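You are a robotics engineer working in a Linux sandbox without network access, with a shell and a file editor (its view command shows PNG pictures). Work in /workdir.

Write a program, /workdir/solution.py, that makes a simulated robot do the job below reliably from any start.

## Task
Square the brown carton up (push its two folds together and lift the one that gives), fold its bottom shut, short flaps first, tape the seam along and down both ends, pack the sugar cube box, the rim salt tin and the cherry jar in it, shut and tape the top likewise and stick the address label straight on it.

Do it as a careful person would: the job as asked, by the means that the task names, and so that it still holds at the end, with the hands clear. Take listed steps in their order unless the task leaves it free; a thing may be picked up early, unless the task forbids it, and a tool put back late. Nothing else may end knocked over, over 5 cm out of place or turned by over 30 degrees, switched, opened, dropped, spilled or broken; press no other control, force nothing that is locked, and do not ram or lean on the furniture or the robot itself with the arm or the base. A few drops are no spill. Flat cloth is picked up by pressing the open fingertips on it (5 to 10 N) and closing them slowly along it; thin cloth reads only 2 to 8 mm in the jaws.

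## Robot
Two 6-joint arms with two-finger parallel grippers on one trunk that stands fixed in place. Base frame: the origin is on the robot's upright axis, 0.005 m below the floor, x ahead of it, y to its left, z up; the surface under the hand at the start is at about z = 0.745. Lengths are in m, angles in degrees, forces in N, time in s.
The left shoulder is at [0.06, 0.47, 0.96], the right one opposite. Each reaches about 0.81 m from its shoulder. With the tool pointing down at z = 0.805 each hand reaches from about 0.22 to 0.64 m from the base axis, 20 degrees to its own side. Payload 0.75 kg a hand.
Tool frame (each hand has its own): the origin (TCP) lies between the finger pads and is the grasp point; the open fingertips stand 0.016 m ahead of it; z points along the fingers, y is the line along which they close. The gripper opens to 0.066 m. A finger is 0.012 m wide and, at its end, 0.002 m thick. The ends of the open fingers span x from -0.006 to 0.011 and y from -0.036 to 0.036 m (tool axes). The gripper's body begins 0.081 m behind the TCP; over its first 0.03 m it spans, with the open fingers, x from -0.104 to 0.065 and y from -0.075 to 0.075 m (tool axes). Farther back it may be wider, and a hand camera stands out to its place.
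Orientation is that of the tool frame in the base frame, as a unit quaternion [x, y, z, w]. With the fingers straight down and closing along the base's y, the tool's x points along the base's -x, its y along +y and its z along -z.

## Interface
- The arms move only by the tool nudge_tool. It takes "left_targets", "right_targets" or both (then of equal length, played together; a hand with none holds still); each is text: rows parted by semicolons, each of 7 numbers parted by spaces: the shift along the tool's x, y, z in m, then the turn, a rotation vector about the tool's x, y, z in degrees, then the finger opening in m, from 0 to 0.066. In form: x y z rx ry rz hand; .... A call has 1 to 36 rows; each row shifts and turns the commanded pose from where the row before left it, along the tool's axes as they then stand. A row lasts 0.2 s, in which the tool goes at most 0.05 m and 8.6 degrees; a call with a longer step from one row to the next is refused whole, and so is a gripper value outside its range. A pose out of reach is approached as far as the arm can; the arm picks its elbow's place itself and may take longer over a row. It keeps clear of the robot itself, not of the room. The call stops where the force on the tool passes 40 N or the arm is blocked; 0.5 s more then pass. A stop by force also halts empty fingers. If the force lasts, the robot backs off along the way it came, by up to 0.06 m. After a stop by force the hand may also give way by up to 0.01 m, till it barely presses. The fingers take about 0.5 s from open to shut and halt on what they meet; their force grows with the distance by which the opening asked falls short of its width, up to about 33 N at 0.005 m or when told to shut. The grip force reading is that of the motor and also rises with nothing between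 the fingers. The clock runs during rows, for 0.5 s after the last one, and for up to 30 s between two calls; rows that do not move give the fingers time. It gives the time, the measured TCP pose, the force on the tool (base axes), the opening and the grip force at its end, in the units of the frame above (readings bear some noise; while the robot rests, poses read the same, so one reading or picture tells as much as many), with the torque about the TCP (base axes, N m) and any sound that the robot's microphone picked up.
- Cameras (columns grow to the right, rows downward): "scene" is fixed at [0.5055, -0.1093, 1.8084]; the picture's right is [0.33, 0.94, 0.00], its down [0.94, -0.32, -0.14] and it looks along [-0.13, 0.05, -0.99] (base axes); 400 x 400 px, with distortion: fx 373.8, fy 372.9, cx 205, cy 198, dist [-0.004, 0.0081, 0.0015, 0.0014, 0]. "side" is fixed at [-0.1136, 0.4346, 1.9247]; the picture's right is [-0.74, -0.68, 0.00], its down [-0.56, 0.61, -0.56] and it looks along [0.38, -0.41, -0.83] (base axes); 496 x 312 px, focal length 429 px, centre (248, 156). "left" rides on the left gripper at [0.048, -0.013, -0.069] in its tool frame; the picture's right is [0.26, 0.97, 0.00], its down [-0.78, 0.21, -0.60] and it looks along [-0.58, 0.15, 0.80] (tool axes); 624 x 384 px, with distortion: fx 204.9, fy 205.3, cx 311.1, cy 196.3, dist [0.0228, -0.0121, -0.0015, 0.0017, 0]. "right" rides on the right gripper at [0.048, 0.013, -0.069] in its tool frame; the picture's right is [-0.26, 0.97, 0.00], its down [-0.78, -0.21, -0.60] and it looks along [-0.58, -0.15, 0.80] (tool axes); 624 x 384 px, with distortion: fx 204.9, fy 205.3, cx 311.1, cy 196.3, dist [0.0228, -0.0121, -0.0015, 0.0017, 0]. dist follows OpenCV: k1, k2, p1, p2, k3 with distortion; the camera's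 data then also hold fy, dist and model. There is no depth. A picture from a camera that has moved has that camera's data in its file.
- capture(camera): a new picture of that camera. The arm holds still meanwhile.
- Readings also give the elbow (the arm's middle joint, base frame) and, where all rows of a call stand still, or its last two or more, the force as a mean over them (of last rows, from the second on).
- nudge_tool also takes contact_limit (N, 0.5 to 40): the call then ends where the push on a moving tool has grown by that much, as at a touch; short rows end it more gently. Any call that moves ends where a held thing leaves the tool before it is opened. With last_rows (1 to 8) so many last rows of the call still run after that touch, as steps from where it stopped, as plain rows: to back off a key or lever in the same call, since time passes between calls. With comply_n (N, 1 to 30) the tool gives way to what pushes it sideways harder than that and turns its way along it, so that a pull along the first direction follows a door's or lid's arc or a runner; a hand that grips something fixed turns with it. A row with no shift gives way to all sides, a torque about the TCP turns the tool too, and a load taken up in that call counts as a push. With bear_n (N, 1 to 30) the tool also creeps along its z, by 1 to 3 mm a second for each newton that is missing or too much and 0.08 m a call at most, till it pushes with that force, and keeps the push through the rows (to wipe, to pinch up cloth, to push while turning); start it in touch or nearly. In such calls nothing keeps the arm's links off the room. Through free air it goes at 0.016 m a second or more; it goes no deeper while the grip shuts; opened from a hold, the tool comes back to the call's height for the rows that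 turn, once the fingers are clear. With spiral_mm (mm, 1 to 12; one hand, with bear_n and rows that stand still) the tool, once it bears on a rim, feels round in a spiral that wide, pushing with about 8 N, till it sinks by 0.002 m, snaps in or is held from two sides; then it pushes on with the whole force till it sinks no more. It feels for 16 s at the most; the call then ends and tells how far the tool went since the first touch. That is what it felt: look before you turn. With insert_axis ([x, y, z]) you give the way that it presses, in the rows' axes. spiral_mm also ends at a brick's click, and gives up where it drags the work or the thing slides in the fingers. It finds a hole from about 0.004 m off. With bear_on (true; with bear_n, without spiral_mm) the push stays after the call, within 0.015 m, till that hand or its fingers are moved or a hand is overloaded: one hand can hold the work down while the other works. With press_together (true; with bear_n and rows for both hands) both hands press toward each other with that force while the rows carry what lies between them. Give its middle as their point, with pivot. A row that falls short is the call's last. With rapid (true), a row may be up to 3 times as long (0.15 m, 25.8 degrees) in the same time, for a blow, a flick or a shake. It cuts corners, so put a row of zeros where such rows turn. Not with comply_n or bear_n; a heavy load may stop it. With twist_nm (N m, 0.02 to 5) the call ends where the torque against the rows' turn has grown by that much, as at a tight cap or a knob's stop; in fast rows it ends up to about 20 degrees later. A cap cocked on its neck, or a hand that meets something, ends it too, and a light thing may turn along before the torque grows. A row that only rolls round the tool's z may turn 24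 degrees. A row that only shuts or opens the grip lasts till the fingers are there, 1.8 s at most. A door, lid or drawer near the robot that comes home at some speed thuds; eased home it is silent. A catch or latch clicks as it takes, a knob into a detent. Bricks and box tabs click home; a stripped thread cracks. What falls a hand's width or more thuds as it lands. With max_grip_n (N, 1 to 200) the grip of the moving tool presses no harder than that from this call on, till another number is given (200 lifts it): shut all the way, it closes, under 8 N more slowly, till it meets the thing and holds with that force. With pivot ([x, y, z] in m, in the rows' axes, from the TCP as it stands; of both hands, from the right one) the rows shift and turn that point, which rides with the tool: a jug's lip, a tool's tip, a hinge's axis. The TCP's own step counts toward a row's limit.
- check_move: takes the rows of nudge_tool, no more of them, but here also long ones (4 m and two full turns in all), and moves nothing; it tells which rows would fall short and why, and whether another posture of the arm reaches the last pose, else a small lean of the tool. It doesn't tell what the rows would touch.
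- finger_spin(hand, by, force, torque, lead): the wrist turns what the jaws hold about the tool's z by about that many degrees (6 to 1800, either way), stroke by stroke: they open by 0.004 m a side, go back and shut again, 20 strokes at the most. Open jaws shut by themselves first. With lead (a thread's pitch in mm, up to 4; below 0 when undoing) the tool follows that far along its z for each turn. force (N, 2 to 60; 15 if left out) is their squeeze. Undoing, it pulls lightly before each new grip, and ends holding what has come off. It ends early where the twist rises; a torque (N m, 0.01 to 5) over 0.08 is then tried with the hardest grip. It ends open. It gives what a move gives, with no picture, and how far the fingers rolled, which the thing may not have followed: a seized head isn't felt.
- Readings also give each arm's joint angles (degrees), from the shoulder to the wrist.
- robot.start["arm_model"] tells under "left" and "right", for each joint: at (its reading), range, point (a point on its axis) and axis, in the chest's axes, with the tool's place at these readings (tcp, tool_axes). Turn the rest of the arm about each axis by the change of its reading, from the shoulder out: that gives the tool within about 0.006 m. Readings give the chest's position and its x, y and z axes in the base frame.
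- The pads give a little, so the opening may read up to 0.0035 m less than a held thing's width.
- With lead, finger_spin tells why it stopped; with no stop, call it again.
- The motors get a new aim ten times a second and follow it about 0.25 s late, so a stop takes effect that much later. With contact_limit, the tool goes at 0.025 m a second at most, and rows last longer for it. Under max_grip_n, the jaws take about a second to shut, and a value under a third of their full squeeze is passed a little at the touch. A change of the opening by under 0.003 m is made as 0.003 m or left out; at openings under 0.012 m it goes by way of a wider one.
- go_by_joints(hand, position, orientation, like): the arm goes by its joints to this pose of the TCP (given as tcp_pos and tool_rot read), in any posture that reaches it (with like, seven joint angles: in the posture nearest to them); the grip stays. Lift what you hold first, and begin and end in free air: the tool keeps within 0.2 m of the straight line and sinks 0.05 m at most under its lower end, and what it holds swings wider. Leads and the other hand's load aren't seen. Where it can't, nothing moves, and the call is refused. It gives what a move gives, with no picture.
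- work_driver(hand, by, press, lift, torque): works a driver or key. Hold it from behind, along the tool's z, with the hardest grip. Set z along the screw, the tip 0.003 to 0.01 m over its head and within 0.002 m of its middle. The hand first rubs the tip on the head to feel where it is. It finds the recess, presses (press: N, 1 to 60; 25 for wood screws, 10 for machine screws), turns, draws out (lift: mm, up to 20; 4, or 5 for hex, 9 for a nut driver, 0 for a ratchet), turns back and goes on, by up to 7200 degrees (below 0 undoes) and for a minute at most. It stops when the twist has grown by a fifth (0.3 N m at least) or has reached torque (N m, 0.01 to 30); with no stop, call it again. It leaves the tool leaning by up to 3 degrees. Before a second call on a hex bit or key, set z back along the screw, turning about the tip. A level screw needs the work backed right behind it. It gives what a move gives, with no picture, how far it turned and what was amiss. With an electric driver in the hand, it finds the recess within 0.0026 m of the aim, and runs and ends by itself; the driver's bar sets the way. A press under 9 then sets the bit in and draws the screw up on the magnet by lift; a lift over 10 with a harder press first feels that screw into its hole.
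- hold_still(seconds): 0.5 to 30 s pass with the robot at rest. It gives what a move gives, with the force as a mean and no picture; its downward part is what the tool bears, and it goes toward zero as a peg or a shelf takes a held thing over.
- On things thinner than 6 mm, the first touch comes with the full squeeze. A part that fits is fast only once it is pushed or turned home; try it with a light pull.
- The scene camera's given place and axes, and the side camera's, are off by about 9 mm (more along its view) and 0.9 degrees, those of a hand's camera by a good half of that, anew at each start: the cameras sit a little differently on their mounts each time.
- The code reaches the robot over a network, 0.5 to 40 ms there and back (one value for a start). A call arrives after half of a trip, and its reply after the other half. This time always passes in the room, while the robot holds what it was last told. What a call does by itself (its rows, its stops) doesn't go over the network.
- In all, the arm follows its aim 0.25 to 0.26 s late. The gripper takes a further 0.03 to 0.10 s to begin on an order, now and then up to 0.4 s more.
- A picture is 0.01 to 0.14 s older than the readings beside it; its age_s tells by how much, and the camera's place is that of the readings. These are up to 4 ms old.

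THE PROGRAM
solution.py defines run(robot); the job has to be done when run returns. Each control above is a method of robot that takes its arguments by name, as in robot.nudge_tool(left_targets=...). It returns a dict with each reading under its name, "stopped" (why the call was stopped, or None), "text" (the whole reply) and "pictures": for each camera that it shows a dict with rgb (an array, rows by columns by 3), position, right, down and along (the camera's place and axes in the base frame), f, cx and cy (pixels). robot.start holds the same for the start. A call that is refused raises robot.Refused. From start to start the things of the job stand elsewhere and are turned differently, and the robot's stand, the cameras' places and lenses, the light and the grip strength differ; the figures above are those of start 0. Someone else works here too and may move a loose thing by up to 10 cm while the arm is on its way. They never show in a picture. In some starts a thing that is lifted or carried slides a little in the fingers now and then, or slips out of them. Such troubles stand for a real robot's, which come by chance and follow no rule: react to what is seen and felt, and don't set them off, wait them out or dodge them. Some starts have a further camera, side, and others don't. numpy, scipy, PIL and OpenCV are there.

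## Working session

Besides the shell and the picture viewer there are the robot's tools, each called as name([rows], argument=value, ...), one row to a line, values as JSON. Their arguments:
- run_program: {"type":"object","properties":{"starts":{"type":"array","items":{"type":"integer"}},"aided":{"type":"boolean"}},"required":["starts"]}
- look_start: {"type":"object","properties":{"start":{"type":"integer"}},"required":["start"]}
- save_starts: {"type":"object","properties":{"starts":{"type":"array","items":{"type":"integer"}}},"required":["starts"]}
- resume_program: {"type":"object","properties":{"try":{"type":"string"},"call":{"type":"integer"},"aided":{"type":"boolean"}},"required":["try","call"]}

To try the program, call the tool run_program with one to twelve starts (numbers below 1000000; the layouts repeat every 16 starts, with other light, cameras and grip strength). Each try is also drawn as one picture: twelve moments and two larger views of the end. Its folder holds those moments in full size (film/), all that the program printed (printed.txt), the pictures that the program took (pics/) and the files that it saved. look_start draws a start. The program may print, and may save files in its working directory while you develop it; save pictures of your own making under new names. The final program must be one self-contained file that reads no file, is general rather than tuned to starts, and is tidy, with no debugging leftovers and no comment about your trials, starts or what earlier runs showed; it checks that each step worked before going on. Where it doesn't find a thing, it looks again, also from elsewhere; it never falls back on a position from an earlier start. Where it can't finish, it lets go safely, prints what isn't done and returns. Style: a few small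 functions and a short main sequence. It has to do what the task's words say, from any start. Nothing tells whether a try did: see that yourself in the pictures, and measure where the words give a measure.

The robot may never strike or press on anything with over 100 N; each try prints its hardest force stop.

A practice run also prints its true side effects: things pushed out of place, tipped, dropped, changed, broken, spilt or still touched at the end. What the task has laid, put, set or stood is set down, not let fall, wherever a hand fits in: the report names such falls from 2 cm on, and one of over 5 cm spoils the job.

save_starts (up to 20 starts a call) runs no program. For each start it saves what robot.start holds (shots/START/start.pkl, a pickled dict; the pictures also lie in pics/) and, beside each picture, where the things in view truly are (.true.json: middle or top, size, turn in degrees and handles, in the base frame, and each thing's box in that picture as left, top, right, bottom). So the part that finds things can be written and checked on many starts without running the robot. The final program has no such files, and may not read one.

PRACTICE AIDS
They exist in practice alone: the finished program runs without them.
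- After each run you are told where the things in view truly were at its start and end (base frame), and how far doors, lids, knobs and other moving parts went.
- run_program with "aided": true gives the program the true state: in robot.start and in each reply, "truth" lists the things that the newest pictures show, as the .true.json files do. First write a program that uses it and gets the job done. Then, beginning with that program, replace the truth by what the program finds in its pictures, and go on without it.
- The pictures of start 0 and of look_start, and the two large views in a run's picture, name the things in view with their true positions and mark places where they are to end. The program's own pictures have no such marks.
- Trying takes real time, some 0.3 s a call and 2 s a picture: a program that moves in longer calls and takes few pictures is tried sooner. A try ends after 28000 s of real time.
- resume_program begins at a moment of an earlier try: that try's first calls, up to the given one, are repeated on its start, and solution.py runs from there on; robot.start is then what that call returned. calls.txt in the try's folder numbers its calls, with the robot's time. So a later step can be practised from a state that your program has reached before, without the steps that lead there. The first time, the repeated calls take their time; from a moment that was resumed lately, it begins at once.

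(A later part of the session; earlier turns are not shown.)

View /workdir/runs/129_start249/film.png

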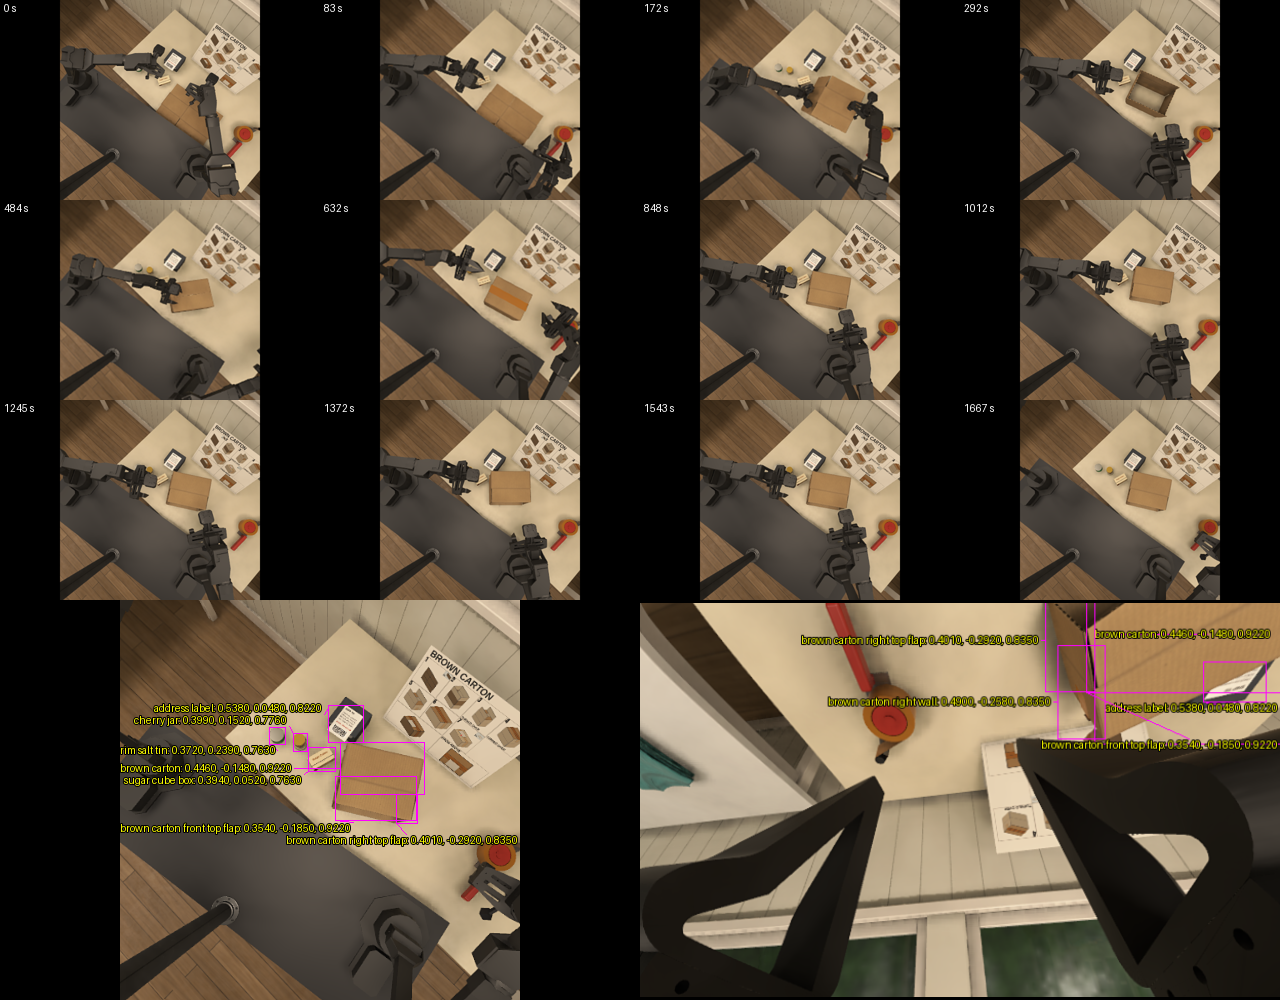

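```bash
cd /workdir && wc -l src/*.py && cat src/10_core.py
```

```text
  424 src/10_core.py
  170 src/20_view.py
  107 src/22_things.py
   60 src/25_eyes.py
  182 src/28_cell.py
  105 src/30_plan.py
  237 src/40_carton.py
  186 src/45_flaps.py
  119 src/50_tape.py
  161 src/60_pack.py
   57 src/70_label.py
   40 src/90_main.py
 1848 total
"""Erects a flat carton, tapes its bottom, packs three goods, tapes its top and labels it."""
import contextlib
import copy
import itertools
from functools import cached_property

import cv2
import numpy as np
from numpy.lib.stride_tricks import sliding_window_view
from scipy.optimize import least_squares
from scipy.spatial.transform import Rotation

X, Y, Z = np.eye(3)
OPEN = 0.066
CLEAR = 1.16


class Failed(Exception):
    """A step did not work."""


class Cramped(Failed):
    """A motion was not begun, for lack of room."""


def require(condition, complaint):
    if not condition:
        raise Failed(complaint)


# ---------------------------------------------------------------- geometry

def unit(v):
    return np.asarray(v, float) / np.linalg.norm(v)


def shift(x=0.0, y=0.0, z=0.0):
    pose = np.eye(4)
    pose[:3, 3] = x, y, z
    return pose


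def turn(axis, degrees, about=(0.0, 0.0, 0.0)):
    pose = np.eye(4)
    pose[:3, :3] = cv2.Rodrigues(unit(axis) * np.radians(degrees))[0]
    pose[:3, 3] = about - pose[:3, :3] @ about
    return pose


def twist(six):
    """The pose given by a shift and a rotation vector."""
    pose = shift(*six[:3])
    pose[:3, :3] = cv2.Rodrigues(np.array(six[3:], float))[0]
    return pose


def place(x, y, z, yaw):
    return shift(x, y, z) @ turn(Z, yaw)


def inverse(pose):
    return np.linalg.inv(pose)


def apply(pose, points):
    return np.asarray(points, float) @ pose[:3, :3].T + pose[:3, 3]


def rotvec(pose):
    return Rotation.from_matrix(pose[:3, :3]).as_rotvec()


def yaw_of(pose):
    return np.degrees(np.arctan2(pose[1, 0], pose[0, 0]))


def heading(yaw, dip=0.0):
    """Unit vector with this bearing that points so many degrees below level."""
    yaw, dip = np.radians([yaw, dip])
    return np.array([np.cos(yaw) * np.cos(dip), np.sin(yaw) * np.cos(dip), -np.sin(dip)])


def tool(point, yaw, dip, roll=0.0):
    """Tool pose whose fingers point along heading(yaw, dip); at roll 0 they close level."""
    return shift(*point) @ turn(Z, yaw) @ turn(Y, 90 + dip) @ turn(Z, roll)


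def tips(point, yaw, dip, roll=0.0):
    """As tool, but the point is where the fingertips end."""
    return tool(point, yaw, dip, roll) @ shift(z=-0.016)


def between(a, b, share):
    pose = a @ twist(np.r_[0, 0, 0, rotvec(inverse(a) @ b) * share])
    pose[:3, 3] = a[:3, 3] + share * (b[:3, 3] - a[:3, 3])
    return pose


def alike(pose, other):
    """A level pose, turned half round if that brings it nearer to another."""
    return pose @ turn(Z, 180 * (pose[:3, 0] @ other[:3, 0] < 0))


def apart(a, b):
    """Distance and angle between two poses."""
    step = inverse(a) @ b
    return np.linalg.norm(step[:3, 3]), np.degrees(np.linalg.norm(rotvec(step)))


def divide(starts, routes, step, degrees):
    """Cuts routes of equal length into the same number of short straight steps."""
    fine = [[] for _ in routes]
    for goals in zip(*routes):
        count = 1 + int(max(max(np.divide(apart(a, b), (step, degrees))) for a, b in zip(starts, goals)))
        for poses, a, b in zip(fine, starts, goals):
            poses += [between(a, b, (i + 1) / count) for i in range(count)]
        starts = goals
    return fine


def grid(*axes):
    return np.stack(np.meshgrid(*axes, indexing="ij"), -1).reshape(-1, len(axes))


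def around(pose, xs, ys, yaws=(0,)):
    """Poses shifted and turned from a pose in all these ways, the nearest first."""
    changes = sorted(grid(xs, ys, yaws), key=lambda change: np.linalg.norm(change * (1, 1, 0.003)))
    return [shift(x, y) @ turn(Z, yaw, pose[:3, 3]) @ pose for x, y, yaw in changes]


def span(reach, pitch):
    return np.arange(-reach, reach + pitch / 2, pitch)


# ---------------------------------------------------------------- arms

UPPER_ARM, FOREARM, HAND = np.array([0.05955, 0.0, 0.3]), 0.3, 0.1997
JOINT_LOW = np.radians([-170, -98, 12, -171, -101, -171])
JOINT_HIGH = np.radians([170, 69.5, 161, 171, 122, 171])
PUSHING_ELBOW = np.radians(52)
FRICTION = np.radians([0.17, 1.12, 0.55, 0.2, 0.25, 0.2])
SAG = np.radians([0, 0.2, 0.125, 0.8, 0.45, 0])
STIFFNESS = np.array([160.0, 230.0, 400.0, 72.0, 110.0, 20.0])
FINGER_BALLS = np.array([(side * x, radius, z, radius) for side in (-1, 1) for x, z, radius in
                         ((0.005, 0.014, 0.002), (0.007, -0.004, 0.005), (0.01, -0.024, 0.009), (0.017, -0.054, 0.014))])
HAND_BALLS = [(x, y, -0.09, 0.015) for x in (-0.01, 0.01) for y in (-0.06, -0.03, 0.03, 0.06)] + [
    (0.054, -0.013, -0.084, 0.015), (0.054, 0.013, -0.084, 0.015), (-0.085, 0, -0.117, 0.03),
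    (-0.005, 0, -0.125, 0.033), (-0.005, 0, -0.165, 0.033), (0, 0, -0.2, 0.035)]
NO_LOAD = 0.0, np.zeros((1, 4))


def spin(axis, angle):
    c, s = np.cos(angle), np.sin(angle)
    return np.array([[[1, 0, 0], [0, c, -s], [0, s, c]],
                     [[c, 0, s], [0, 1, 0], [-s, 0, c]],
                     [[c, -s, 0], [s, c, 0], [0, 0, 1]]][axis])


class Arm:
    """Kinematics and servo model of one arm. Joint angles are true ones: reading plus offset.

    Its load is a mass and balls (x, y, z, radius) in the tool's frame, the first at the centre of gravity."""

    def __init__(self, side, start):
        self.side = side
        self.signs = np.array([-1, 1, 1, -1, 1, -1]) if side == "left" else np.ones(6)
        self.shoulder = np.add(start["chest position"], start["arm_model"][side]["point"][1])
        self.offset = np.zeros(6)
        self.load, self.held, self.taken = NO_LOAD, None, None
        self.grip = OPEN
        self.read(start)
        self.restart()

    def read(self, reply):
        self.reading = np.radians(np.delete(reply[self.side + "_joint angles"], 2)) * self.signs
        self.width = reply[self.side + "_grip_width"]
        self.force = np.array(reply[self.side + "_wrist_force"])

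    def restart(self):
        self.sent, self.goal = self.fk(self.reading), self.reading.copy()
        self.drift, self.push = np.zeros(6), np.zeros(3)

    @property
    def q(self):
        return self.goal + self.offset

    @property
    def aim(self):
        return self.fk(self.q)

    @property
    def pose(self):
        return self.fk(self.reading + self.offset)

    @property
    def lag(self):
        return (self.aim - self.pose)[:3, 3]

    @property
    def lost_load(self):
        return self.load is not NO_LOAD and self.width < self.grip + 0.005

    def chain(self, q):
        """Tool pose, a point on each joint's axis, and the axes."""
        waist = spin(2, q[0])
        elbow = self.shoulder + waist @ spin(1, q[1]) @ UPPER_ARM
        fore = waist @ spin(1, q[1] + q[2] - np.pi / 2)
        wrist = elbow + FOREARM * fore[:, 0]
        hand = fore @ spin(0, q[3]) @ spin(1, q[4])
        pose = shift(*(wrist + HAND * hand[:, 0]))
        pose[:3, :3] = hand @ spin(0, q[5]) @ spin(1, np.pi / 2)
        points = np.array([self.shoulder, self.shoulder, elbow, wrist, wrist, wrist])
        return pose, points, np.array([Z, waist[:, 1], waist[:, 1], fore[:, 0], hand[:, 1], hand[:, 0]])

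    def fk(self, q):
        return self.chain(q)[0]

    def balls(self, q):
        """Balls that fill the forearm, the hand and its load."""
        pose, points, _ = self.chain(q)
        finger = FINGER_BALLS + (0, self.grip / 2, 0, 0)
        balls = np.vstack([finger, finger * (1, -1, 1, 1), HAND_BALLS, self.load[1]])
        forearm = np.linspace(points[3], points[2], 8)[1:5]
        return np.r_[np.c_[apply(pose, balls[:, :3]), balls[:, 3]], np.c_[forearm, [0.028] * 4]]

    def leeway(self, path):
        """About how far the hand could stray from a path before a joint reached its end or the wrist came straight."""
        q = np.array(path) - self.offset
        bend = np.min(q[:, 4] * np.sign(q[0, 4])) - 0.06
        return min(0.2 * np.min([q - JOINT_LOW, JOINT_HIGH - q]), 0.2 * bend,
                   1 - np.cos((q[:, 2].min() - JOINT_LOW[2]) / 2))

    def postures(self, pose):
        """The joint angles that give a pose, with the wrist bent either way."""
        wrist = pose[:3, 3] - HAND * pose[:3, 2] - self.shoulder
        out, span, upper = np.hypot(*wrist[:2]), np.linalg.norm(wrist), np.linalg.norm(UPPER_ARM)
        if not 0.1 < span < upper + FOREARM:
            return []
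        lean = np.arctan2(out, wrist[2]) - np.arccos((upper ** 2 + span ** 2 - FOREARM ** 2) / (2 * upper * span))
        a, b = np.arctan2(wrist[1], wrist[0]), lean - np.arctan2(UPPER_ARM[0], UPPER_ARM[2])
        c = (np.arctan2(out - upper * np.sin(lean), wrist[2] - upper * np.cos(lean)) - b) % (2 * np.pi)
        m = (spin(2, a) @ spin(1, b + c - np.pi / 2)).T @ pose[:3, :3] @ spin(1, -np.pi / 2)
        both = np.array([[a, b, c, np.arctan2(s * m[1, 0], -s * m[2, 0]), s * np.arccos(np.clip(m[0, 0], -1, 1)),
                          np.arctan2(s * m[0, 1], s * m[0, 2])] for s in (1, -1)])
        return [q for q in both if np.all((q - self.offset > JOINT_LOW) & (q - self.offset < JOINT_HIGH))]

    def ik(self, pose, near=None):
        """The posture for a pose that continues from `near`; None if there is none."""
        near = self.q if near is None else near
        return next((q for q in self.postures(pose) if abs(q[3] - near[3]) < np.pi / 2 and abs(q[5] - near[5]) < 2), None)

    def follows(self, q, route):
        """Whether the arm can go along the whole route from posture q."""
        for pose in divide([self.fk(q)], [route], 0.05, 12)[0]:
            q = self.ik(pose, q)
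            if q is None:
                return False
        return True

    def entry(self, route):
        """The nearest posture from which the whole route can be followed."""
        for q in sorted(self.postures(route[0]), key=lambda q: np.abs(q - self.q).sum()):
            if self.follows(q, route):
                return q
        raise Failed("the %s arm does not reach" % self.side)

    def climb(self, q, height):
        """Postures that take the hand from q straight up to a height, with the wrist held stiff."""
        path = [q]
        for _ in range(25):
            pose, points, axes = self.chain(path[-1])
            rise = min(height - min(pose[2, 3], points[3, 2]), 0.035)
            if rise < 0.005:
                break
            rates = np.cross(axes[:3], pose[:3, 3] - points[:3])
            change = np.linalg.solve(rates @ rates.T + 0.001 * np.eye(3), rates @ Z * rise)
            path.append(np.clip(path[-1] + np.r_[change, 0, 0, 0], JOINT_LOW + self.offset, JOINT_HIGH + self.offset))
        return path

    def order(self, q):
        """The pose to command so that the joints come to rest at q despite friction and weight."""
        pose, points, axes = self.chain(q)
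        elbow, wrist = points[2], points[3]
        links = [(0.79, 0.25 * self.shoulder + 0.75 * elbow, 2), (0.73, 0.38 * elbow + 0.62 * wrist, 3),
                 (0.67, apply(pose, [-0.01, 0, -0.114]), 6)]

        def torque(mass, centre, joints=6):
            return 9.81 * mass * np.sum(np.cross(points - centre, Z) * axes, 1) * (np.arange(6) < joints)

        self.drift = np.clip(self.drift + (q - self.q) / np.radians(0.1), -1, 1)
        self.goal = q - self.offset
        strain = torque(self.load[0], apply(pose, self.load[1][0, :3])) - np.cross(axes, pose[:3, 3] - points) @ self.push
        sag = SAG * sum(torque(*link) for link in links) + strain / STIFFNESS
        return self.fk(np.minimum(self.goal + self.drift * FRICTION - sag, JOINT_HIGH + 0.007))

    def rows(self, order, count):
        """Rows of nudge_tool that take the commanded pose to `order`."""
        start, rows = self.sent, []
        for i in range(count):
            step = inverse(self.sent) @ between(start, order, (i + 1) / count)
            rows.append(" ".join("%.6f" % v for v in (*step[:3, 3], *np.degrees(rotvec(step)), self.grip)))
            self.sent = self.sent @ step
        return rows


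class Rig:
    """Both arms, moved in true base coordinates."""

    def __init__(self, robot):
        self.robot = robot
        self.arms = self.left, self.right = Arm("left", robot.start), Arm("right", robot.start)

    def note(self, reply):
        for arm in self.arms:
            arm.read(reply)
        return reply

    def wait(self):
        self.note(self.robot.hold_still(seconds=0.5))

    def send(self, paths, gently=False, **options):
        """Has the robot run joint paths together, gently in slow, short bursts. False if it stops short."""
        rows, burst = {arm: [] for arm in paths}, 3 if gently else 36
        for i in range(max(map(len, paths.values()))):
            goals = {arm: path[min(i, len(path) - 1)] for arm, path in paths.items()}
            swing = max(np.abs(q - arm.q).max() for arm, q in goals.items()) / np.radians(10)
            orders = {arm: arm.order(q) for arm, q in goals.items()}
            count = 1 + int(max(swing, *(max(np.divide(apart(arm.sent, orders[arm]), (0.049, 8.5))) for arm in paths)))
            for arm in paths:
                rows[arm] += arm.rows(orders[arm], count * (1 + gently))
        for i in range(0, max(map(len, rows.values())), burst):
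            targets = {arm.side + "_targets": ";".join(rows[arm][i:i + burst]) for arm in paths}
            reply = self.note(self.robot.nudge_tool(**targets, **options))
            if reply["stopped"] or "out of reach" in reply["text"]:
                return False
        return True

    def play(self, paths, **options):
        """Runs joint paths together. After a stop, which mere friction can cause, it goes on gently while it gets on."""
        headways = []
        while not self.send(paths, bool(headways), **options):
            paths = {arm: paths.get(arm, [arm.q]) for arm in self.arms}
            for arm in self.arms:
                self.resync(arm)
            require(not any(arm.lost_load for arm in paths), "something has slipped out of the fingers")
            headways.append(max(np.argmin(np.abs(np.subtract(path, arm.q)).sum(1)) for arm, path in paths.items()))
            require(np.sum(np.less(headways, 2)) < 4, "a move was cut short")
            paths = {arm: path[min(headways[-1], len(path) - 1):] for arm, path in paths.items()}

    def jump(self, arm, q):
        """Lets the robot find its own way to a posture. False if it finds none."""
        before = arm.goal, arm.drift
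        pose = arm.order(q)
        try:
            self.note(self.robot.go_by_joints(hand=arm.side, position=pose[:3, 3].tolist(),
                                              orientation=Rotation.from_matrix(pose[:3, :3]).as_quat().tolist(),
                                              like=np.insert(np.degrees(arm.goal) * arm.signs, 2, 0).tolist()))
        except self.robot.Refused:
            arm.goal, arm.drift = before
            return False
        arm.sent = pose
        return True

    def resync(self, arm):
        """Makes the commanded pose known, where the arm now stands."""
        push = arm.push
        arm.restart()
        self.jump(arm, arm.q)
        if push.any():
            arm.push = push
            self.send({arm: [arm.q]})

    def trace(self, routes, step, degrees):
        """Joint paths that take each tool along straight lines through its list of poses."""
        paths = {arm: [arm.q] for arm in routes}
        for arm, poses in zip(routes, divide([arm.aim for arm in routes], list(routes.values()), step, degrees)):
            for pose in poses:
                paths[arm].append(arm.ik(pose, paths[arm][-1]))
                if paths[arm][-1] is None:
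                    raise Failed("the %s arm does not reach" % arm.side)
        return {arm: path[1:] + path[-1:] for arm, path in paths.items()}

    def move(self, routes, step=0.01, degrees=5.0):
        self.play(self.trace(routes, step, degrees))

    def swing(self, goals, degrees=6.0):
        """Takes each arm to its joint angles by turning all joints evenly."""
        count = 1 + int(max(np.abs(q - arm.q).max() for arm, q in goals.items()) / np.radians(degrees))
        self.play({arm: [*np.linspace(arm.q, q, count + 1)[1:], q] for arm, q in goals.items()})

    def rise(self, *arms, height=CLEAR):
        self.play({arm: arm.climb(arm.q, height) for arm in arms})

    def park(self, arm):
        """Takes a hand out of the other's way."""
        self.rise(arm)
        self.swing({arm: arm.q * (0, 1, 1, 1, 1, 1)})

    def enter(self, routes, height=CLEAR):
        """Brings each hand to the first pose of its route, in a posture that suits all of it."""
        self.descend({arm: arm.entry(route) for arm, route in routes.items()}, height)

    def descend(self, goals, height=CLEAR):
        """Takes each arm to its joint angles from above."""
        self.rise(*goals, height=height)
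        descents = {arm: arm.climb(q, height)[::-1] for arm, q in goals.items()}
        for arm, path in descents.items():
            if path[0][4] * arm.q[4] > 0.05 or not self.jump(arm, path[0]):
                self.swing({arm: path[0]})
        self.play(descents)

    def settle(self, arm):
        """Makes up for what a hand has come to rest beside its aim."""
        require(arm.lag[2] > -0.015, "the fingers have landed on something")
        self.move({arm: [shift(*arm.lag[:2]) @ arm.aim]})

    def jaws(self, arm, width, force=200):
        arm.grip = width
        self.play({arm: [arm.q] * 3}, max_grip_n=force)

    def bear(self, arm, newtons):
        """Has a hand press down where it stands, until told otherwise."""
        for arm.push in np.linspace(arm.push, -newtons * Z, 3)[1:]:
            self.move({arm: [arm.aim]})
```

```bash
cd /workdir && cat src/28_cell.py src/30_plan.py
```

```text
class Cell(Rig):
    """The robot with its cameras and what it knows of its table."""

    def __init__(self, robot):
        super().__init__(robot)
        self.cameras = {arm: Camera(arm.side if arm else "scene", robot.start, arm) for arm in (*self.arms, None)}
        self.things = known_things()
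        self.carton = self.things.pop("flat")
        self.table = self.gun_home = self.views = None
        self.daring = 0.0

    def besides(self, *things):
        return [thing for thing in (self.carton, *self.things.values()) if thing not in things]

    def leave(self, room):
        """Tells a rehearsal of a margin."""

    def fill(self, points, radii=0.0):
        """Tells a rehearsal that something will pass through these points."""

    def avoid(self, arm, thing):
        """Tells a rehearsal that a hand should now be clear of a thing which it touches at other times."""

    def stand(self, points):
        """Tells a rehearsal that these points need the table under them."""

    def holds(self, arm, low, high, name):
        require(low < arm.width < high, "the hand does not hold the " + name)

    def put_back(self, arm):
        """Sets a hand's load down where it was taken."""
        path = arm.climb(arm.taken, arm.fk(arm.taken)[2, 3] + 0.105)
        if apart(arm.aim, arm.fk(arm.taken))[0] > 0.12:
            self.descend({arm: path[-1]})
        self.swing({arm: arm.taken}, 0.6)
        arm.load = NO_LOAD
        self.jaws(arm, min(arm.width + 0.024, OPEN))
        self.play({arm: path})

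    def let_go(self, *arms):
        """Frees hands after a step that went wrong, as far as they can move."""
        for arm in arms:
            arm.push = np.zeros(3)
            with contextlib.suppress(Failed):
                if arm.load is not NO_LOAD and not arm.lost_load:
                    self.put_back(arm)
                arm.load = NO_LOAD
                self.jaws(arm, max(arm.grip, 0.02))
                self.move({arm: [shift(z=0.01) @ arm.aim @ shift(z=-0.03)]})
            with contextlib.suppress(Failed):
                self.park(arm)

    def feel(self, steps, count, give, free=np.inf):
        """Moves hands on by small steps until they lag by `give` more than in free air. Gives their lag in free air."""
        def lag():
            return sum(arm.lag @ unit(step) for arm, step in steps.items())

        for _ in range(count):
            if lag() > free + give:
                return free
            self.move({arm: [shift(*step) @ arm.aim] for arm, step in steps.items()})
            free = min(free, lag())
        raise Failed("the fingers met nothing")

    def touch_table(self, arm):
        """Corrects an arm's height by touching the table."""
        lever = np.linalg.norm((arm.aim[:3, 3] - arm.shoulder)[:2])
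        self.feel({arm: -0.004 * lever * Z}, 20, 0.001 + 0.015 * lever ** 2)
        corners = apply(arm.pose, grid((-0.006, 0.006), (-arm.grip / 2, arm.grip / 2), [0.016]))
        error = corners[:, 2].min() - self.carton.pose[2, 3]
        require(error < 0.006, "the fingers do not get down to the table")
        arm.shoulder, arm.sent, arm.goal = arm.shoulder - error * Z, shift(z=-error) @ arm.sent, arm.reading

    def look(self, *arms):
        self.wait()
        return [self.cameras[arm].look(self.robot) for arm in arms]

    def watch(self, arms, point, distance, swerve=0):
        """Turns empty hands toward a point from some distance."""
        self.rise(*arms)
        for arm in arms:
            arm.grip = OPEN
        self.enter({arm: [viewpoint(arm, point, distance, swerve)] for arm in arms})

    def find(self, thing, views, near, reach, arms):
        """Finds a thing in several views, and looks again from elsewhere while they do not show it."""
        swerves = [-25, 25, 0]
        while not (len(views) > 1 and thing.spot(views, near, reach)):
            require(swerves, "the %s is not to be seen" % thing.name)
            self.watch(arms, near, 0.36, swerves.pop())
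            views += self.look(*arms, None)

    def confirm(self, arm, thing):
        """Takes a last look at a thing under the hand. Fails, after finding it anew, if it has been moved."""
        before, views = thing.pose, self.look(arm)
        seen = thing.spot(views, before[:3, 3], 0.06, yaw_of(before))
        if not seen or np.any(np.greater(apart(before, thing.pose), (0.018, 12))):
            self.find(thing, views, before[:3, 3], 0.2, [arm])
            raise Failed("the %s has been moved" % thing.name)

    def locate(self, *shapes, arms=None):
        """Finds the carton near where it should be, in the first of these shapes unless another fits clearly better."""
        arms, views = arms or self.arms, []
        for swerve in (0, 25, -25):
            self.watch(arms, apply(shapes[0].pose, 0.06 * Z), 0.37, swerve)
            views += self.look(*arms, None)
            fits = [fit_carton(views, shape) for shape in shapes]
            best = np.argmax([hits * (0.87 if i else 1) for i, (*_, hits) in enumerate(fits)])
            if fits[best][2] > 25 * len(views):
                self.carton, self.views = shapes[best], views
                self.carton.pose, self.carton.skew, _ = fits[best]
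                return self.carton
        raise Failed("the carton is not to be seen")

    def shows(self, marks):
        """Whether the carton had these marks on it when it was last located."""
        (x, y, z), steps = self.carton.frame[:3, 3], span(0.008, 0.004)
        return search(self.views, marks, z, x + steps, y + steps, [yaw_of(self.carton.pose)])[1] > 0.4


def viewpoint(arm, point, distance, swerve):
    """A pose within easy reach in which the hand points at a point."""
    bearing = np.degrees(np.arctan2(*(point - arm.shoulder)[1::-1])) + swerve
    for dip in (62, 52, 72, 44, 82, 36, 92):
        pose = tool(point, bearing, dip) @ shift(0.12 * distance, 0, -distance)
        if any(arm.leeway([q]) > 0.01 and (arm.chain(q)[1][3] - arm.shoulder) @ heading(bearing) > 0.1
               for q in arm.postures(pose)):
            break
    return pose


def fit_carton(views, carton):
    """The carton's pose and skew in degrees as the views show it, and how many points of its outline agree."""
    poses = around(carton.pose, span(0.12, 0.015), span(0.12, 0.015), span(28, 7))
    corners, scores = np.array([apply(pose, carton.corners) for pose in poses]), np.zeros(len(poses))
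    for view in views:
        mixes, _, normals = outline(view, corners[0])
        pixels = view.project(mixes @ corners)
        distances = np.linalg.norm(mixes @ corners[0] - view.pose[:3, 3], axis=1)
        for gap in (0.008, 0.02):
            step = normals * gap * view.camera.focal / distances[:, None]
            inner, outer = (sample(view.figure, pixels + side * step) for side in (-1, 1))
            scores += np.nansum(inner - outer, 1) + np.nansum(np.minimum(inner - 0.7, 0), 1)
    rough = poses[np.argmax(scores)]

    def body(numbers):
        x, y, yaw, skew = numbers
        return apply(rough @ place(x, y, 0, yaw), carton.corners + np.radians(skew) * carton.shear)

    (x, y, yaw, skew), hits = fit_edges(views, body, np.array([0.02, 0.02, 8, 5]), (14, 8, 5, 4))
    return rough @ place(x, y, 0, yaw), skew, hits


def find_table(views, things):
    """An outline around the things that keeps well inside the table, which is paler than card and than the floor."""
    middles = np.array([thing.pose[:3, 3] for thing in things])
    xs, ys = (np.arange(row.min() - reach, row.max() + reach, 0.01) for row, reach in zip(middles.T, (0.25, 0.14)))
    spots = grid(xs, ys, middles[:1, 2]).reshape(len(xs), len(ys), 3)
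    tones = np.array([sample(view.tone, view.project(spots)) - view.camera.card for view in views])
    brown, pale = tones @ WARM > -0.2, (tones @ WARM < -0.2) & (tones @ BRIGHT > 0)
    inside = cv2.erode((pale.sum(0) > 2 * brown.sum(0) + 1).astype(np.uint8), np.ones((5, 5))) > 0
    return cv2.convexHull(np.r_[spots[inside], middles][:, :2].astype(np.float32))


def survey(cell):
    """Looks over the whole table, calibrates the robot and finds everything."""
    for arm in cell.arms:
        cell.resync(arm)
    cell.rise(*cell.arms)
    views = []
    for i, pair in enumerate(SURVEY):
        cell.swing({arm: arm.postures(tool(view[:3], *view[3:]))[0] for arm, view in zip(cell.arms, pair)})
        views += cell.look(*cell.arms, *[None] * (i % 6 == 1))
    flat = cell.carton
    cell.find(flat, views, np.array([0.38, -0.16, 0.74]), 0.24, cell.arms)
    flat.pose = calibrate(views, flat.pose)
    for name, thing in cell.things.items():
        x, y = {"gun": (0.45, -0.58), "leaflet": (0.7, -0.25)}.get(name, (0.45, 0.18))
        cell.find(thing, views, np.array([x, y, flat.pose[2, 3]]), 0.32, [cell.left if y > 0 else cell.right])
    cell.table, cell.gun_home = find_table(views, cell.besides()), cell.things["gun"].pose


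# ---------------------------------------------------------------- planning

AMPLE = 0.015
ROBOT_BASE = [(-0.3, -0.8, 0.78), (0.186, 0.8, 0.846)]


class Rehearsal(Rig):
    """Goes through motions in thought and keeps the least room that they leave. Fails where that gets too small."""

    def __init__(self, cell, things, least):
        self.arms = self.left, self.right = [copy.copy(arm) for arm in cell.arms]
        self.cell, self.things, self.least, self.room = cell, things, least, AMPLE
        solids = [(np.eye(4), np.array(ROBOT_BASE))] + [(thing.pose, box) for thing in things for box in thing.boxes]
        self.frames = np.array([inverse(pose @ shift(*box.mean(0))) for pose, box in solids])
        self.halves = np.array([np.diff(box, axis=0) / 2 for _, box in solids])

    def leave(self, room):
        self.room = min(self.room, room + self.cell.daring)
        require(self.room > self.least, "there is no room")

    def also(self, motion, options, things=None):
        """Counts the room that a separate motion has at best."""
        self.leave(rehearse(self.cell, motion, options, self.things if things is None else things, self.least)[1])

    def fill(self, points, radii=0.0):
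        out = np.abs(points @ self.frames[:, :3, :3].transpose(0, 2, 1) + self.frames[:, None, :3, 3]) - self.halves
        self.leave(np.min(np.linalg.norm(np.maximum(out, 0), axis=2) + np.minimum(out.max(2), 0) - radii))

    def avoid(self, arm, thing):
        other, balls = Rehearsal(self.cell, [thing], self.least), arm.balls(arm.q)
        other.fill(balls[:, :3], balls[:, 3])
        self.leave(other.room)

    def stand(self, points):
        self.leave(min(cv2.pointPolygonTest(self.cell.table, (x, y), True) for x, y, _ in points) - 0.005)

    def look(self, *arms):
        return []

    def confirm(self, arm, thing):
        pass

    def holds(self, arm, low, high, name):
        pass

    def feel(self, steps, count, give, free=None):
        self.move({arm: [shift(*count / 3 * step) @ arm.aim] for arm, step in steps.items()})

    def touch_table(self, arm):
        self.stand([arm.aim[:3, 3]])
        self.move({arm: [shift(z=-0.012) @ arm.aim]})

    def trace(self, routes, step, degrees):
        paths = super().trace(routes, 0.03, 12)
        self.leave(min(arm.leeway([arm.q, *path]) for arm, path in paths.items()))
        return paths

    def play(self, paths, **options):
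        for arm, path in paths.items():
            balls = np.vstack([arm.balls(q) for q in path])
            self.fill(balls[:, :3], balls[:, 3])
            self.jump(arm, path[-1])
        left, right = (arm.balls(arm.q) for arm in self.arms)
        self.leave(0.005 + np.min(np.linalg.norm(left[:, None, :3] - right[:, :3], axis=2) - left[:, 3:] - right[:, 3]))

    def jump(self, arm, q):
        arm.goal = arm.reading = q - arm.offset
        return True

    def swing(self, goals, degrees=None):
        super().swing(goals, 15)


def rehearse(cell, motion, options, things, least=-0.004):
    """The best option for a motion among some things, and the room it leaves. The less room, the more are tried."""
    best = None
    for i, option in enumerate(options):
        rehearsal = Rehearsal(cell, things, least)
        with contextlib.suppress(Failed):
            motion(rehearsal, *option)
            best, least = (option, rehearsal.room), rehearsal.room + 0.001
        if best and least >= 0.8 * AMPLE * 0.99 ** i:
            break
    if not best:
        raise Cramped("there is no room to " + motion.__name__.replace("_", " "))
    return best


def possible(cell, motion, options, things, least):
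    try:
        return rehearse(cell, motion, options, things, least)[0]
    except Failed:
        return None


def choose(cell, motion, options, things, least=-0.004):
    return rehearse(cell, motion, options, things, least)[0]


def perform(cell, motion, options, things, least=-0.004):
    option = choose(cell, motion, options, things, least)
    motion(cell, *option)
    return option
```

```bash
cd /workdir && cat src/40_carton.py src/90_main.py
```

```text
# ---------------------------------------------------------------- squaring and turning the carton

ACROSS, ASLANT = (-82, -74, -90, -66, -98), (-48, -56, -40, -60, -64)


def at_left_fold(flat, dip, z, lean=0):
    return flat @ shift(0, 0.125, z) @ turn(Y, -lean) @ tips((0, 0, 0), -90, dip)


def at_left_wall(flat, angle):
    """The fingertips on their way up the left wall when that has risen by an angle, the far one leading at first."""
    height, dip, lead = (np.interp(angle, (52, 70, 90, 116), row)
                         for row in ((0.014, 0.045, 0.078, 0.078), (77, 62, 45, 36), (1, 0.7, 0, 0)))
    point = (0.012, 0.119, 0.0035) + height * heading(-90, -angle) + 0.005 * heading(90, angle - 90)
    return flat @ shift(*point) @ turn(Y, -28 * lead) @ tips((0, 0, 0), -90, dip, 35 * lead) @ shift(y=-0.015)


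def astride_fold(flat, angle, inward=0.0, swivel=80):
    """The hand with one finger against the right fold and one over the top wall, when the fold is open by an angle.

    While the carton is nearly flat the hand swivels, so that the finger's hard side pushes rather than its pad.
    Later it tilts the other finger clear, so that the corner does not wedge between the two."""
    swivel, tilt = np.interp(angle, (25, 55), (swivel, 0)), np.interp(angle, (50, 76, 108, 120), (12, 19, 19, 13))
    cos, sin, _ = heading(angle)
    under = min(0.002 - 0.0035 * sin, (0.01 * cos - 0.0035) / sin)
    y = -0.12 - (0.17 - inward) * cos + under - 0.0067 * np.sin(np.radians(swivel))
    return flat @ tips((0, y, max((0.17 - inward) * sin - 0.006, 0.003)), 90 - swivel, 90 - tilt, 90) @ shift(y=OPEN / 2)


def meet_folds(rig, flat, gap, swivel, dip=77, lean=0):
    """Sets the left fingers down at a gap from the flat carton's left fold and pushes it nearly there.

    Gives the pose in which it would touch them."""
    left, right = rig.arms
    left.grip, right.grip = 0.03 - 0.0008 * lean, OPEN
    stops = [at_left_fold(flat @ shift(y=gap), dip, z, lean) for z in (0.03, 0.012, 0)]
    meets = [astride_fold(flat @ shift(0, y, z), 2, 0, swivel)
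             for y, z in ((-0.014, 0.025), (-0.014, 0.006), (-0.014, 0), (gap - 0.009, 0))]
    rig.enter({left: stops, right: meets})
    rig.move({left: stops[1:2], right: meets[1:2]}, step=0.007)
    for arm in rig.arms:
        rig.touch_table(arm)
    rig.move({right: meets[2:]}, step=0.007)
    return flat @ shift(y=gap)


def slide_flat(rig, flat, end, gap, lean, dip, x):
    """Slides the flat carton over the table, held lightly by its folds."""
    left, right = rig.arms
    rig.fill(apply(flat.pose @ shift(y=gap - 0.009 - AMPLE), flat.points[flat.points[:, 1] > 0]))
    for share in (0.5, 1):
        rig.fill(apply(between(flat.pose, end, share), 0.92 * flat.points))
    start, end = meet_folds(rig, flat.pose @ shift(x), gap, 0, dip, lean), end @ shift(x)
    rig.feel({left: -1e-6 * start[:3, 1], right: 0.002 * start[:3, 1]}, 14, 0.003)
    rig.move({left: [at_left_fold(end, 77, 0.0015)], right: [end @ inverse(start) @ right.aim]}, step=0.005, degrees=2)
    rig.move({right: [astride_fold(end, 4, -0.015, 0)]}, step=0.006)


def lift_fold(rig, flat):
    """Pushes the flat carton's folds together, ever harder, and lifts the right one till it gives. Gives the effort."""
    left, right = rig.arms

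    def reach(*stages):
        rig.move({right: [astride_fold(flat, *stage) for stage in stages]}, step=0.004)
        return np.linalg.norm(apply(left.pose, (0, 0, 0.016)) - apply(right.pose, (0, -OPEN / 2, 0.008)))

    width = reach((2, 0.012))
    for effort in (1, 1.35, 1.7, 2):
        if reach((8, 0.025 * effort), (14, 0.025 * effort), (22, 0.015 * effort), (32, 0.01 * effort)) < width - 0.005:
            return effort
    reach((3, 0.008), (3, -0.015))
    raise Failed("the fold did not give")


def bend_past_square(rig, flat):
    """Leans the walls over as far as they go, so that they spring back to square."""
    left, right = rig.arms
    rig.fill(apply(flat @ shift(y=0.119) @ turn(X, 45), grid(span(UNFOLDED, 0.035), np.arange(0.02, 0.171, 0.025), [0])))
    rig.bear(right, 6)
    rig.move({left: [left.aim @ shift(z=-0.02), flat @ tips((0, 0.27, 0.2), -90, 40)]}, step=0.02)
    rig.move({right: [astride_fold(flat, angle) for angle in (120, 126, 132, 137, 137, 137)]}, step=0.008)
    right.push = np.zeros(3)
    back = [astride_fold(flat @ shift(z=0.0004 * (135 - angle)), angle) for angle in range(135, 84, -10)]
    rig.move({right: back}, step=0.008)


def open_flat(rig, flat, x, away):
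    """Opens the flat carton into a square tube, which slides `away` to the right meanwhile. Gives the tube's pose."""
    left, right = rig.arms
    flat = meet_folds(rig, flat @ shift(x), 0.009, 80)
    end = flat @ shift(y=-away)
    rig.fill(apply(flat @ shift(-x), grid((-UNFOLDED, UNFOLDED), np.linspace(-0.25, 0.05, 7), (0.01, 0.06, 0.11))))
    rig.stand(apply(end @ shift(-x), ring(0.07, 0, count=4)))
    effort = lift_fold(rig, flat)
    rig.move({left: [flat @ turn(Y, -lean, (-0.015, 0, 0)) @ at_left_fold(np.eye(4), 77, 0) for lean in (0, 28)],
              right: [astride_fold(flat, *stage) for stage in ((44, 0.006 * effort), (50, 0.005 * effort))]},
             step=0.006, degrees=3.5)
    for angle, lead in zip(range(52, 117, 8), (0, 3, 5, 5, 5, 5, 4, 2, 0)):
        stage = between(flat, end, (angle - 52) / 64)
        goals = {left: at_left_wall(stage, angle), right: astride_fold(stage, angle + lead)}
        rig.move({arm: [shift(*arm.lag[:2]) @ goal] for arm, goal in goals.items()}, step=0.007, degrees=3.5)
    bend_past_square(rig, end)
    return end @ shift(-x) @ turn(Z, -90)


def lay_out(cell):
    """Brings the flat carton to where both hands have room to open it. Gives the way to open it there."""
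    flat, things, aways = cell.carton, cell.besides(cell.carton), (0.03, 0.06, 0.09, 0.12)

    def holds(end):
        return itertools.product([flat], [end], (0.009, 0.035, 0.06, 0.09), (0, 15, 28), (77, 98), (0, -0.035, 0.035))

    def open_the_carton(rig, end, away):
        open_flat(rig, end, 0, away)
        rig.also(slide_flat, holds(end))

    for least in (0.006, 0.001, -0.003, -0.006):
        cell.locate(flat)
        way = possible(cell, open_flat, itertools.product([flat.pose], (0, -0.025, 0.025), aways), things, least)
        if way:
            return way
        end, _ = make_room(cell, open_the_carton, itertools.product(work_places(flat, (5, 15, -5)), aways[1:3]))
        perform(cell, slide_flat, holds(end), things)
        flat.pose = end
    raise Failed("the flat carton does not slide")


def square_up(cell):
    """Opens the flat carton into a tube that lies on its side."""
    flat = cell.carton
    tube = cell.locate(Carton(open_flat(cell, *lay_out(cell)), 90, UNFOLDED, UNFOLDED), flat)
    require(tube is not flat and abs(tube.skew) < 15, "the carton did not open")


def carry(rig, holds, frames, grips, squeeze):
    """Presses the carton between the hands and takes it through some frames, taking up at the second what it has given.

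    `holds` gives the hands' routes at a gap from it."""
    left, right = rig.arms
    left.grip, right.grip = grips
    rig.enter(holds(frames, 0.024))
    gap, free = 0.007, np.inf
    for frame, count in zip(frames, (21, 7)):
        along = frame[:3, 0]
        rig.move(holds([frame], gap), step=0.007, degrees=4)
        free = rig.feel({left: 0.001 * along, right: -0.001 * along}, count, squeeze, free)
        gap = (right.aim - holds([frame], 0)[right][0])[:3, 3] @ along
    rig.move(holds(frames[2:], gap), step=0.007, degrees=4)
    rig.move(holds(frames[-1:], 0.028), step=0.007)


def roll_over(rig, carton, goal, spot, high, aside):
    """Lifts the carton between the fingertips, rolls it over a little aside of `goal` and sets it down as that.

    The end walls are held at a spot (y, z) of the carton. The right hand rolls it, and the left is only a pivot."""
    left, right = rig.arms
    rig.stand(apply(goal.pose, goal.corners * 0.6))
    rolls = [Carton(shift(y=aside) @ goal.pose, angle, *carton.ends) for angle in np.linspace(carton.roll, goal.roll, 13)]
    stages = [(carton, 0), (carton, 0.012), (carton, high), (rolls[0], high),
              *((stage, 0.018) for stage in (*rolls, goal)), (goal, -0.001)]
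    frames = [shift(z=lift) @ stage.frame for stage, lift in stages]
    for frame in (between(*frames[2:4], 0.5), *frames[3:]):
        rig.fill(apply(frame @ inverse(carton.stance), carton.points), 0.004)

    def holds(frames, gap):
        half = np.array([LONG + gap, 0.0008 * carton.skew, 0])
        middle = np.r_[np.radians(carton.skew) * spot[0], spot]
        rolled = [frame @ tips(middle + half, 180, 0, 180) for frame in frames]
        return {left: [tips(apply(frame, middle - half), yaw_of(frame), 9) for frame in frames],
                right: [pose @ turn(Y, -8 * pose[2, 0], (0, 0, 0.016)) for pose in rolled]}

    carry(rig, holds, frames, *((0, 0.022), 0.0075) if SHUT in carton.ends else ((0, OPEN), 0.0065))


def slide(rig, carton, end, corner, dip, aslant):
    """Slides the standing carton over the table, held by its end walls, or by two corners once it is upright."""
    left, right = rig.arms
    route = [between(carton.pose, end, share) for share in np.linspace(0, 1, 5)]
    rig.stand(apply(end, carton.corners * 0.6))
    rig.fill(np.vstack([apply(pose, carton.points) for pose in route[1:]]))
    diagonal = turn(Z, -np.degrees(np.arctan2(corner * WIDE, LONG)))

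    def by_walls(frames, gap):
        return {left: [frame @ tips((-LONG - gap, 0, 0.03), 0, dip) for frame in frames],
                right: [frame @ tips((LONG + gap + 0.006, 0, 0.03), 0, 112) for frame in frames]}

    def by_corners(frames, gap):
        def astride(yaw, dip):
            point = (-LONG, corner * WIDE, 0.03) + OPEN / 2 * heading(corner * (yaw - 90))
            return shift(-gap) @ inverse(diagonal) @ tips(point, -corner * yaw, dip)

        return {left: [frame @ astride(aslant, dip) for frame in frames],
                right: [frame @ turn(Z, 180) @ astride(aslant, 57 - aslant / 2) for frame in frames]}

    middles = [shift(z=carton.stance[2, 3]) @ pose for pose in route]
    if carton.ends[0] == SHUT:
        carry(rig, by_corners, [middle @ diagonal for middle in middles], (OPEN, OPEN), 0.008)
    else:
        carry(rig, by_walls, middles, (0, OPEN), 0.007 if SHUT in carton.ends else 0.0035)


def work_places(carton, yaws):
    """Places for the carton between the two arms, the handiest first."""
    return around(place(0.38, -0.18, carton.pose[2, 3], yaws[0]), np.arange(-0.06, 0.13, 0.02), span(0.125, 0.025),
                  np.subtract(yaws, yaws[0]))


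def stand_on_end(cell):
    """Stands the tube up with its bottom flaps on top."""
    def stand_it_up(rig, carton, goal, *way):
        room_to_crease(rig, goal)
        roll_over(rig, carton, goal, *way)

    carton = cell.carton
    goals = [Carton(pose, 0, *carton.ends) for pose in work_places(carton, ACROSS)]
    way = make_room(cell, stand_it_up, itertools.product([carton], goals, [(0.012, 0.03)], (0.02, 0.09), (0, -0.05)))
    roll_over(cell, *way)
    require(cell.locate(way[1], carton) is way[1], "the carton did not roll over")


def turn_upright(cell):
    """Rolls the carton over onto its taped bottom."""
    def ways(carton):
        return [(carton, Carton(carton.pose, 180 * side, *carton.ends), (0.006 * side, -0.036), 0.02, aside)
                for aside in (0, -0.04) for side in (1, -1) if side * carton.roll >= 0]

    def turn_it_over(rig, carton):
        room_to_crease(rig, Carton(carton.pose, 0, SHUT, UNFOLDED))
        rig.also(roll_over, ways(carton))

    carton = bring_carton(cell, ACROSS, turn_it_over)
    _, goal, *_ = perform(cell, roll_over, ways(carton), cell.besides(carton))
    carton = cell.locate(*(Carton(goal.pose, roll, *goal.ends) for roll in (0, goal.roll / 2)))
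    require(not carton.roll and not cell.shows(TAPED), "the carton did not roll over")
    cell.carton = Carton(carton.pose, 0, SHUT, UNFOLDED)


# ---------------------------------------------------------------- the job

JOB = [("square the carton up", square_up),
       ("fold its bottom shut", stand_on_end, crease, place_for_taping, shut),
       ("tape the bottom", tape),
       ("pack the goods", turn_upright, pack_one, pack_one, pack_one),
       ("fold the top shut", crease, place_for_taping, shut),
       ("tape the top", tape),
       ("stick the label on", label),
       ("put the tape gun back", return_gun)]


def attempt(cell, step):
    """Tries a step up to five times, letting go and looking again in between. If room was short, it makes do with less."""
    cell.daring = 0.0
    for _ in range(4):
        try:
            return step(cell)
        except Failed as trouble:
            cell.daring += 0.002 * isinstance(trouble, Cramped)
        arms = [cell.right] if step is tape else cell.arms[::-1]
        cell.let_go(*arms)
        require(all(arm.load is NO_LOAD for arm in arms), "a hand cannot set its load down")
        cell.locate(cell.carton, arms=arms)
    step(cell)


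def run(robot):
    cell, remaining = Cell(robot), list(JOB)
    try:
        survey(cell)
        while remaining:
            for step in remaining[0][1:]:
                attempt(cell, step)
            remaining.pop(0)
    except (Failed, robot.Refused) as trouble:
        print("Stopped because %s. Not done: %s." % (trouble, ", ".join(words for words, *_ in remaining)))
    cell.let_go(cell.right, cell.left)
```

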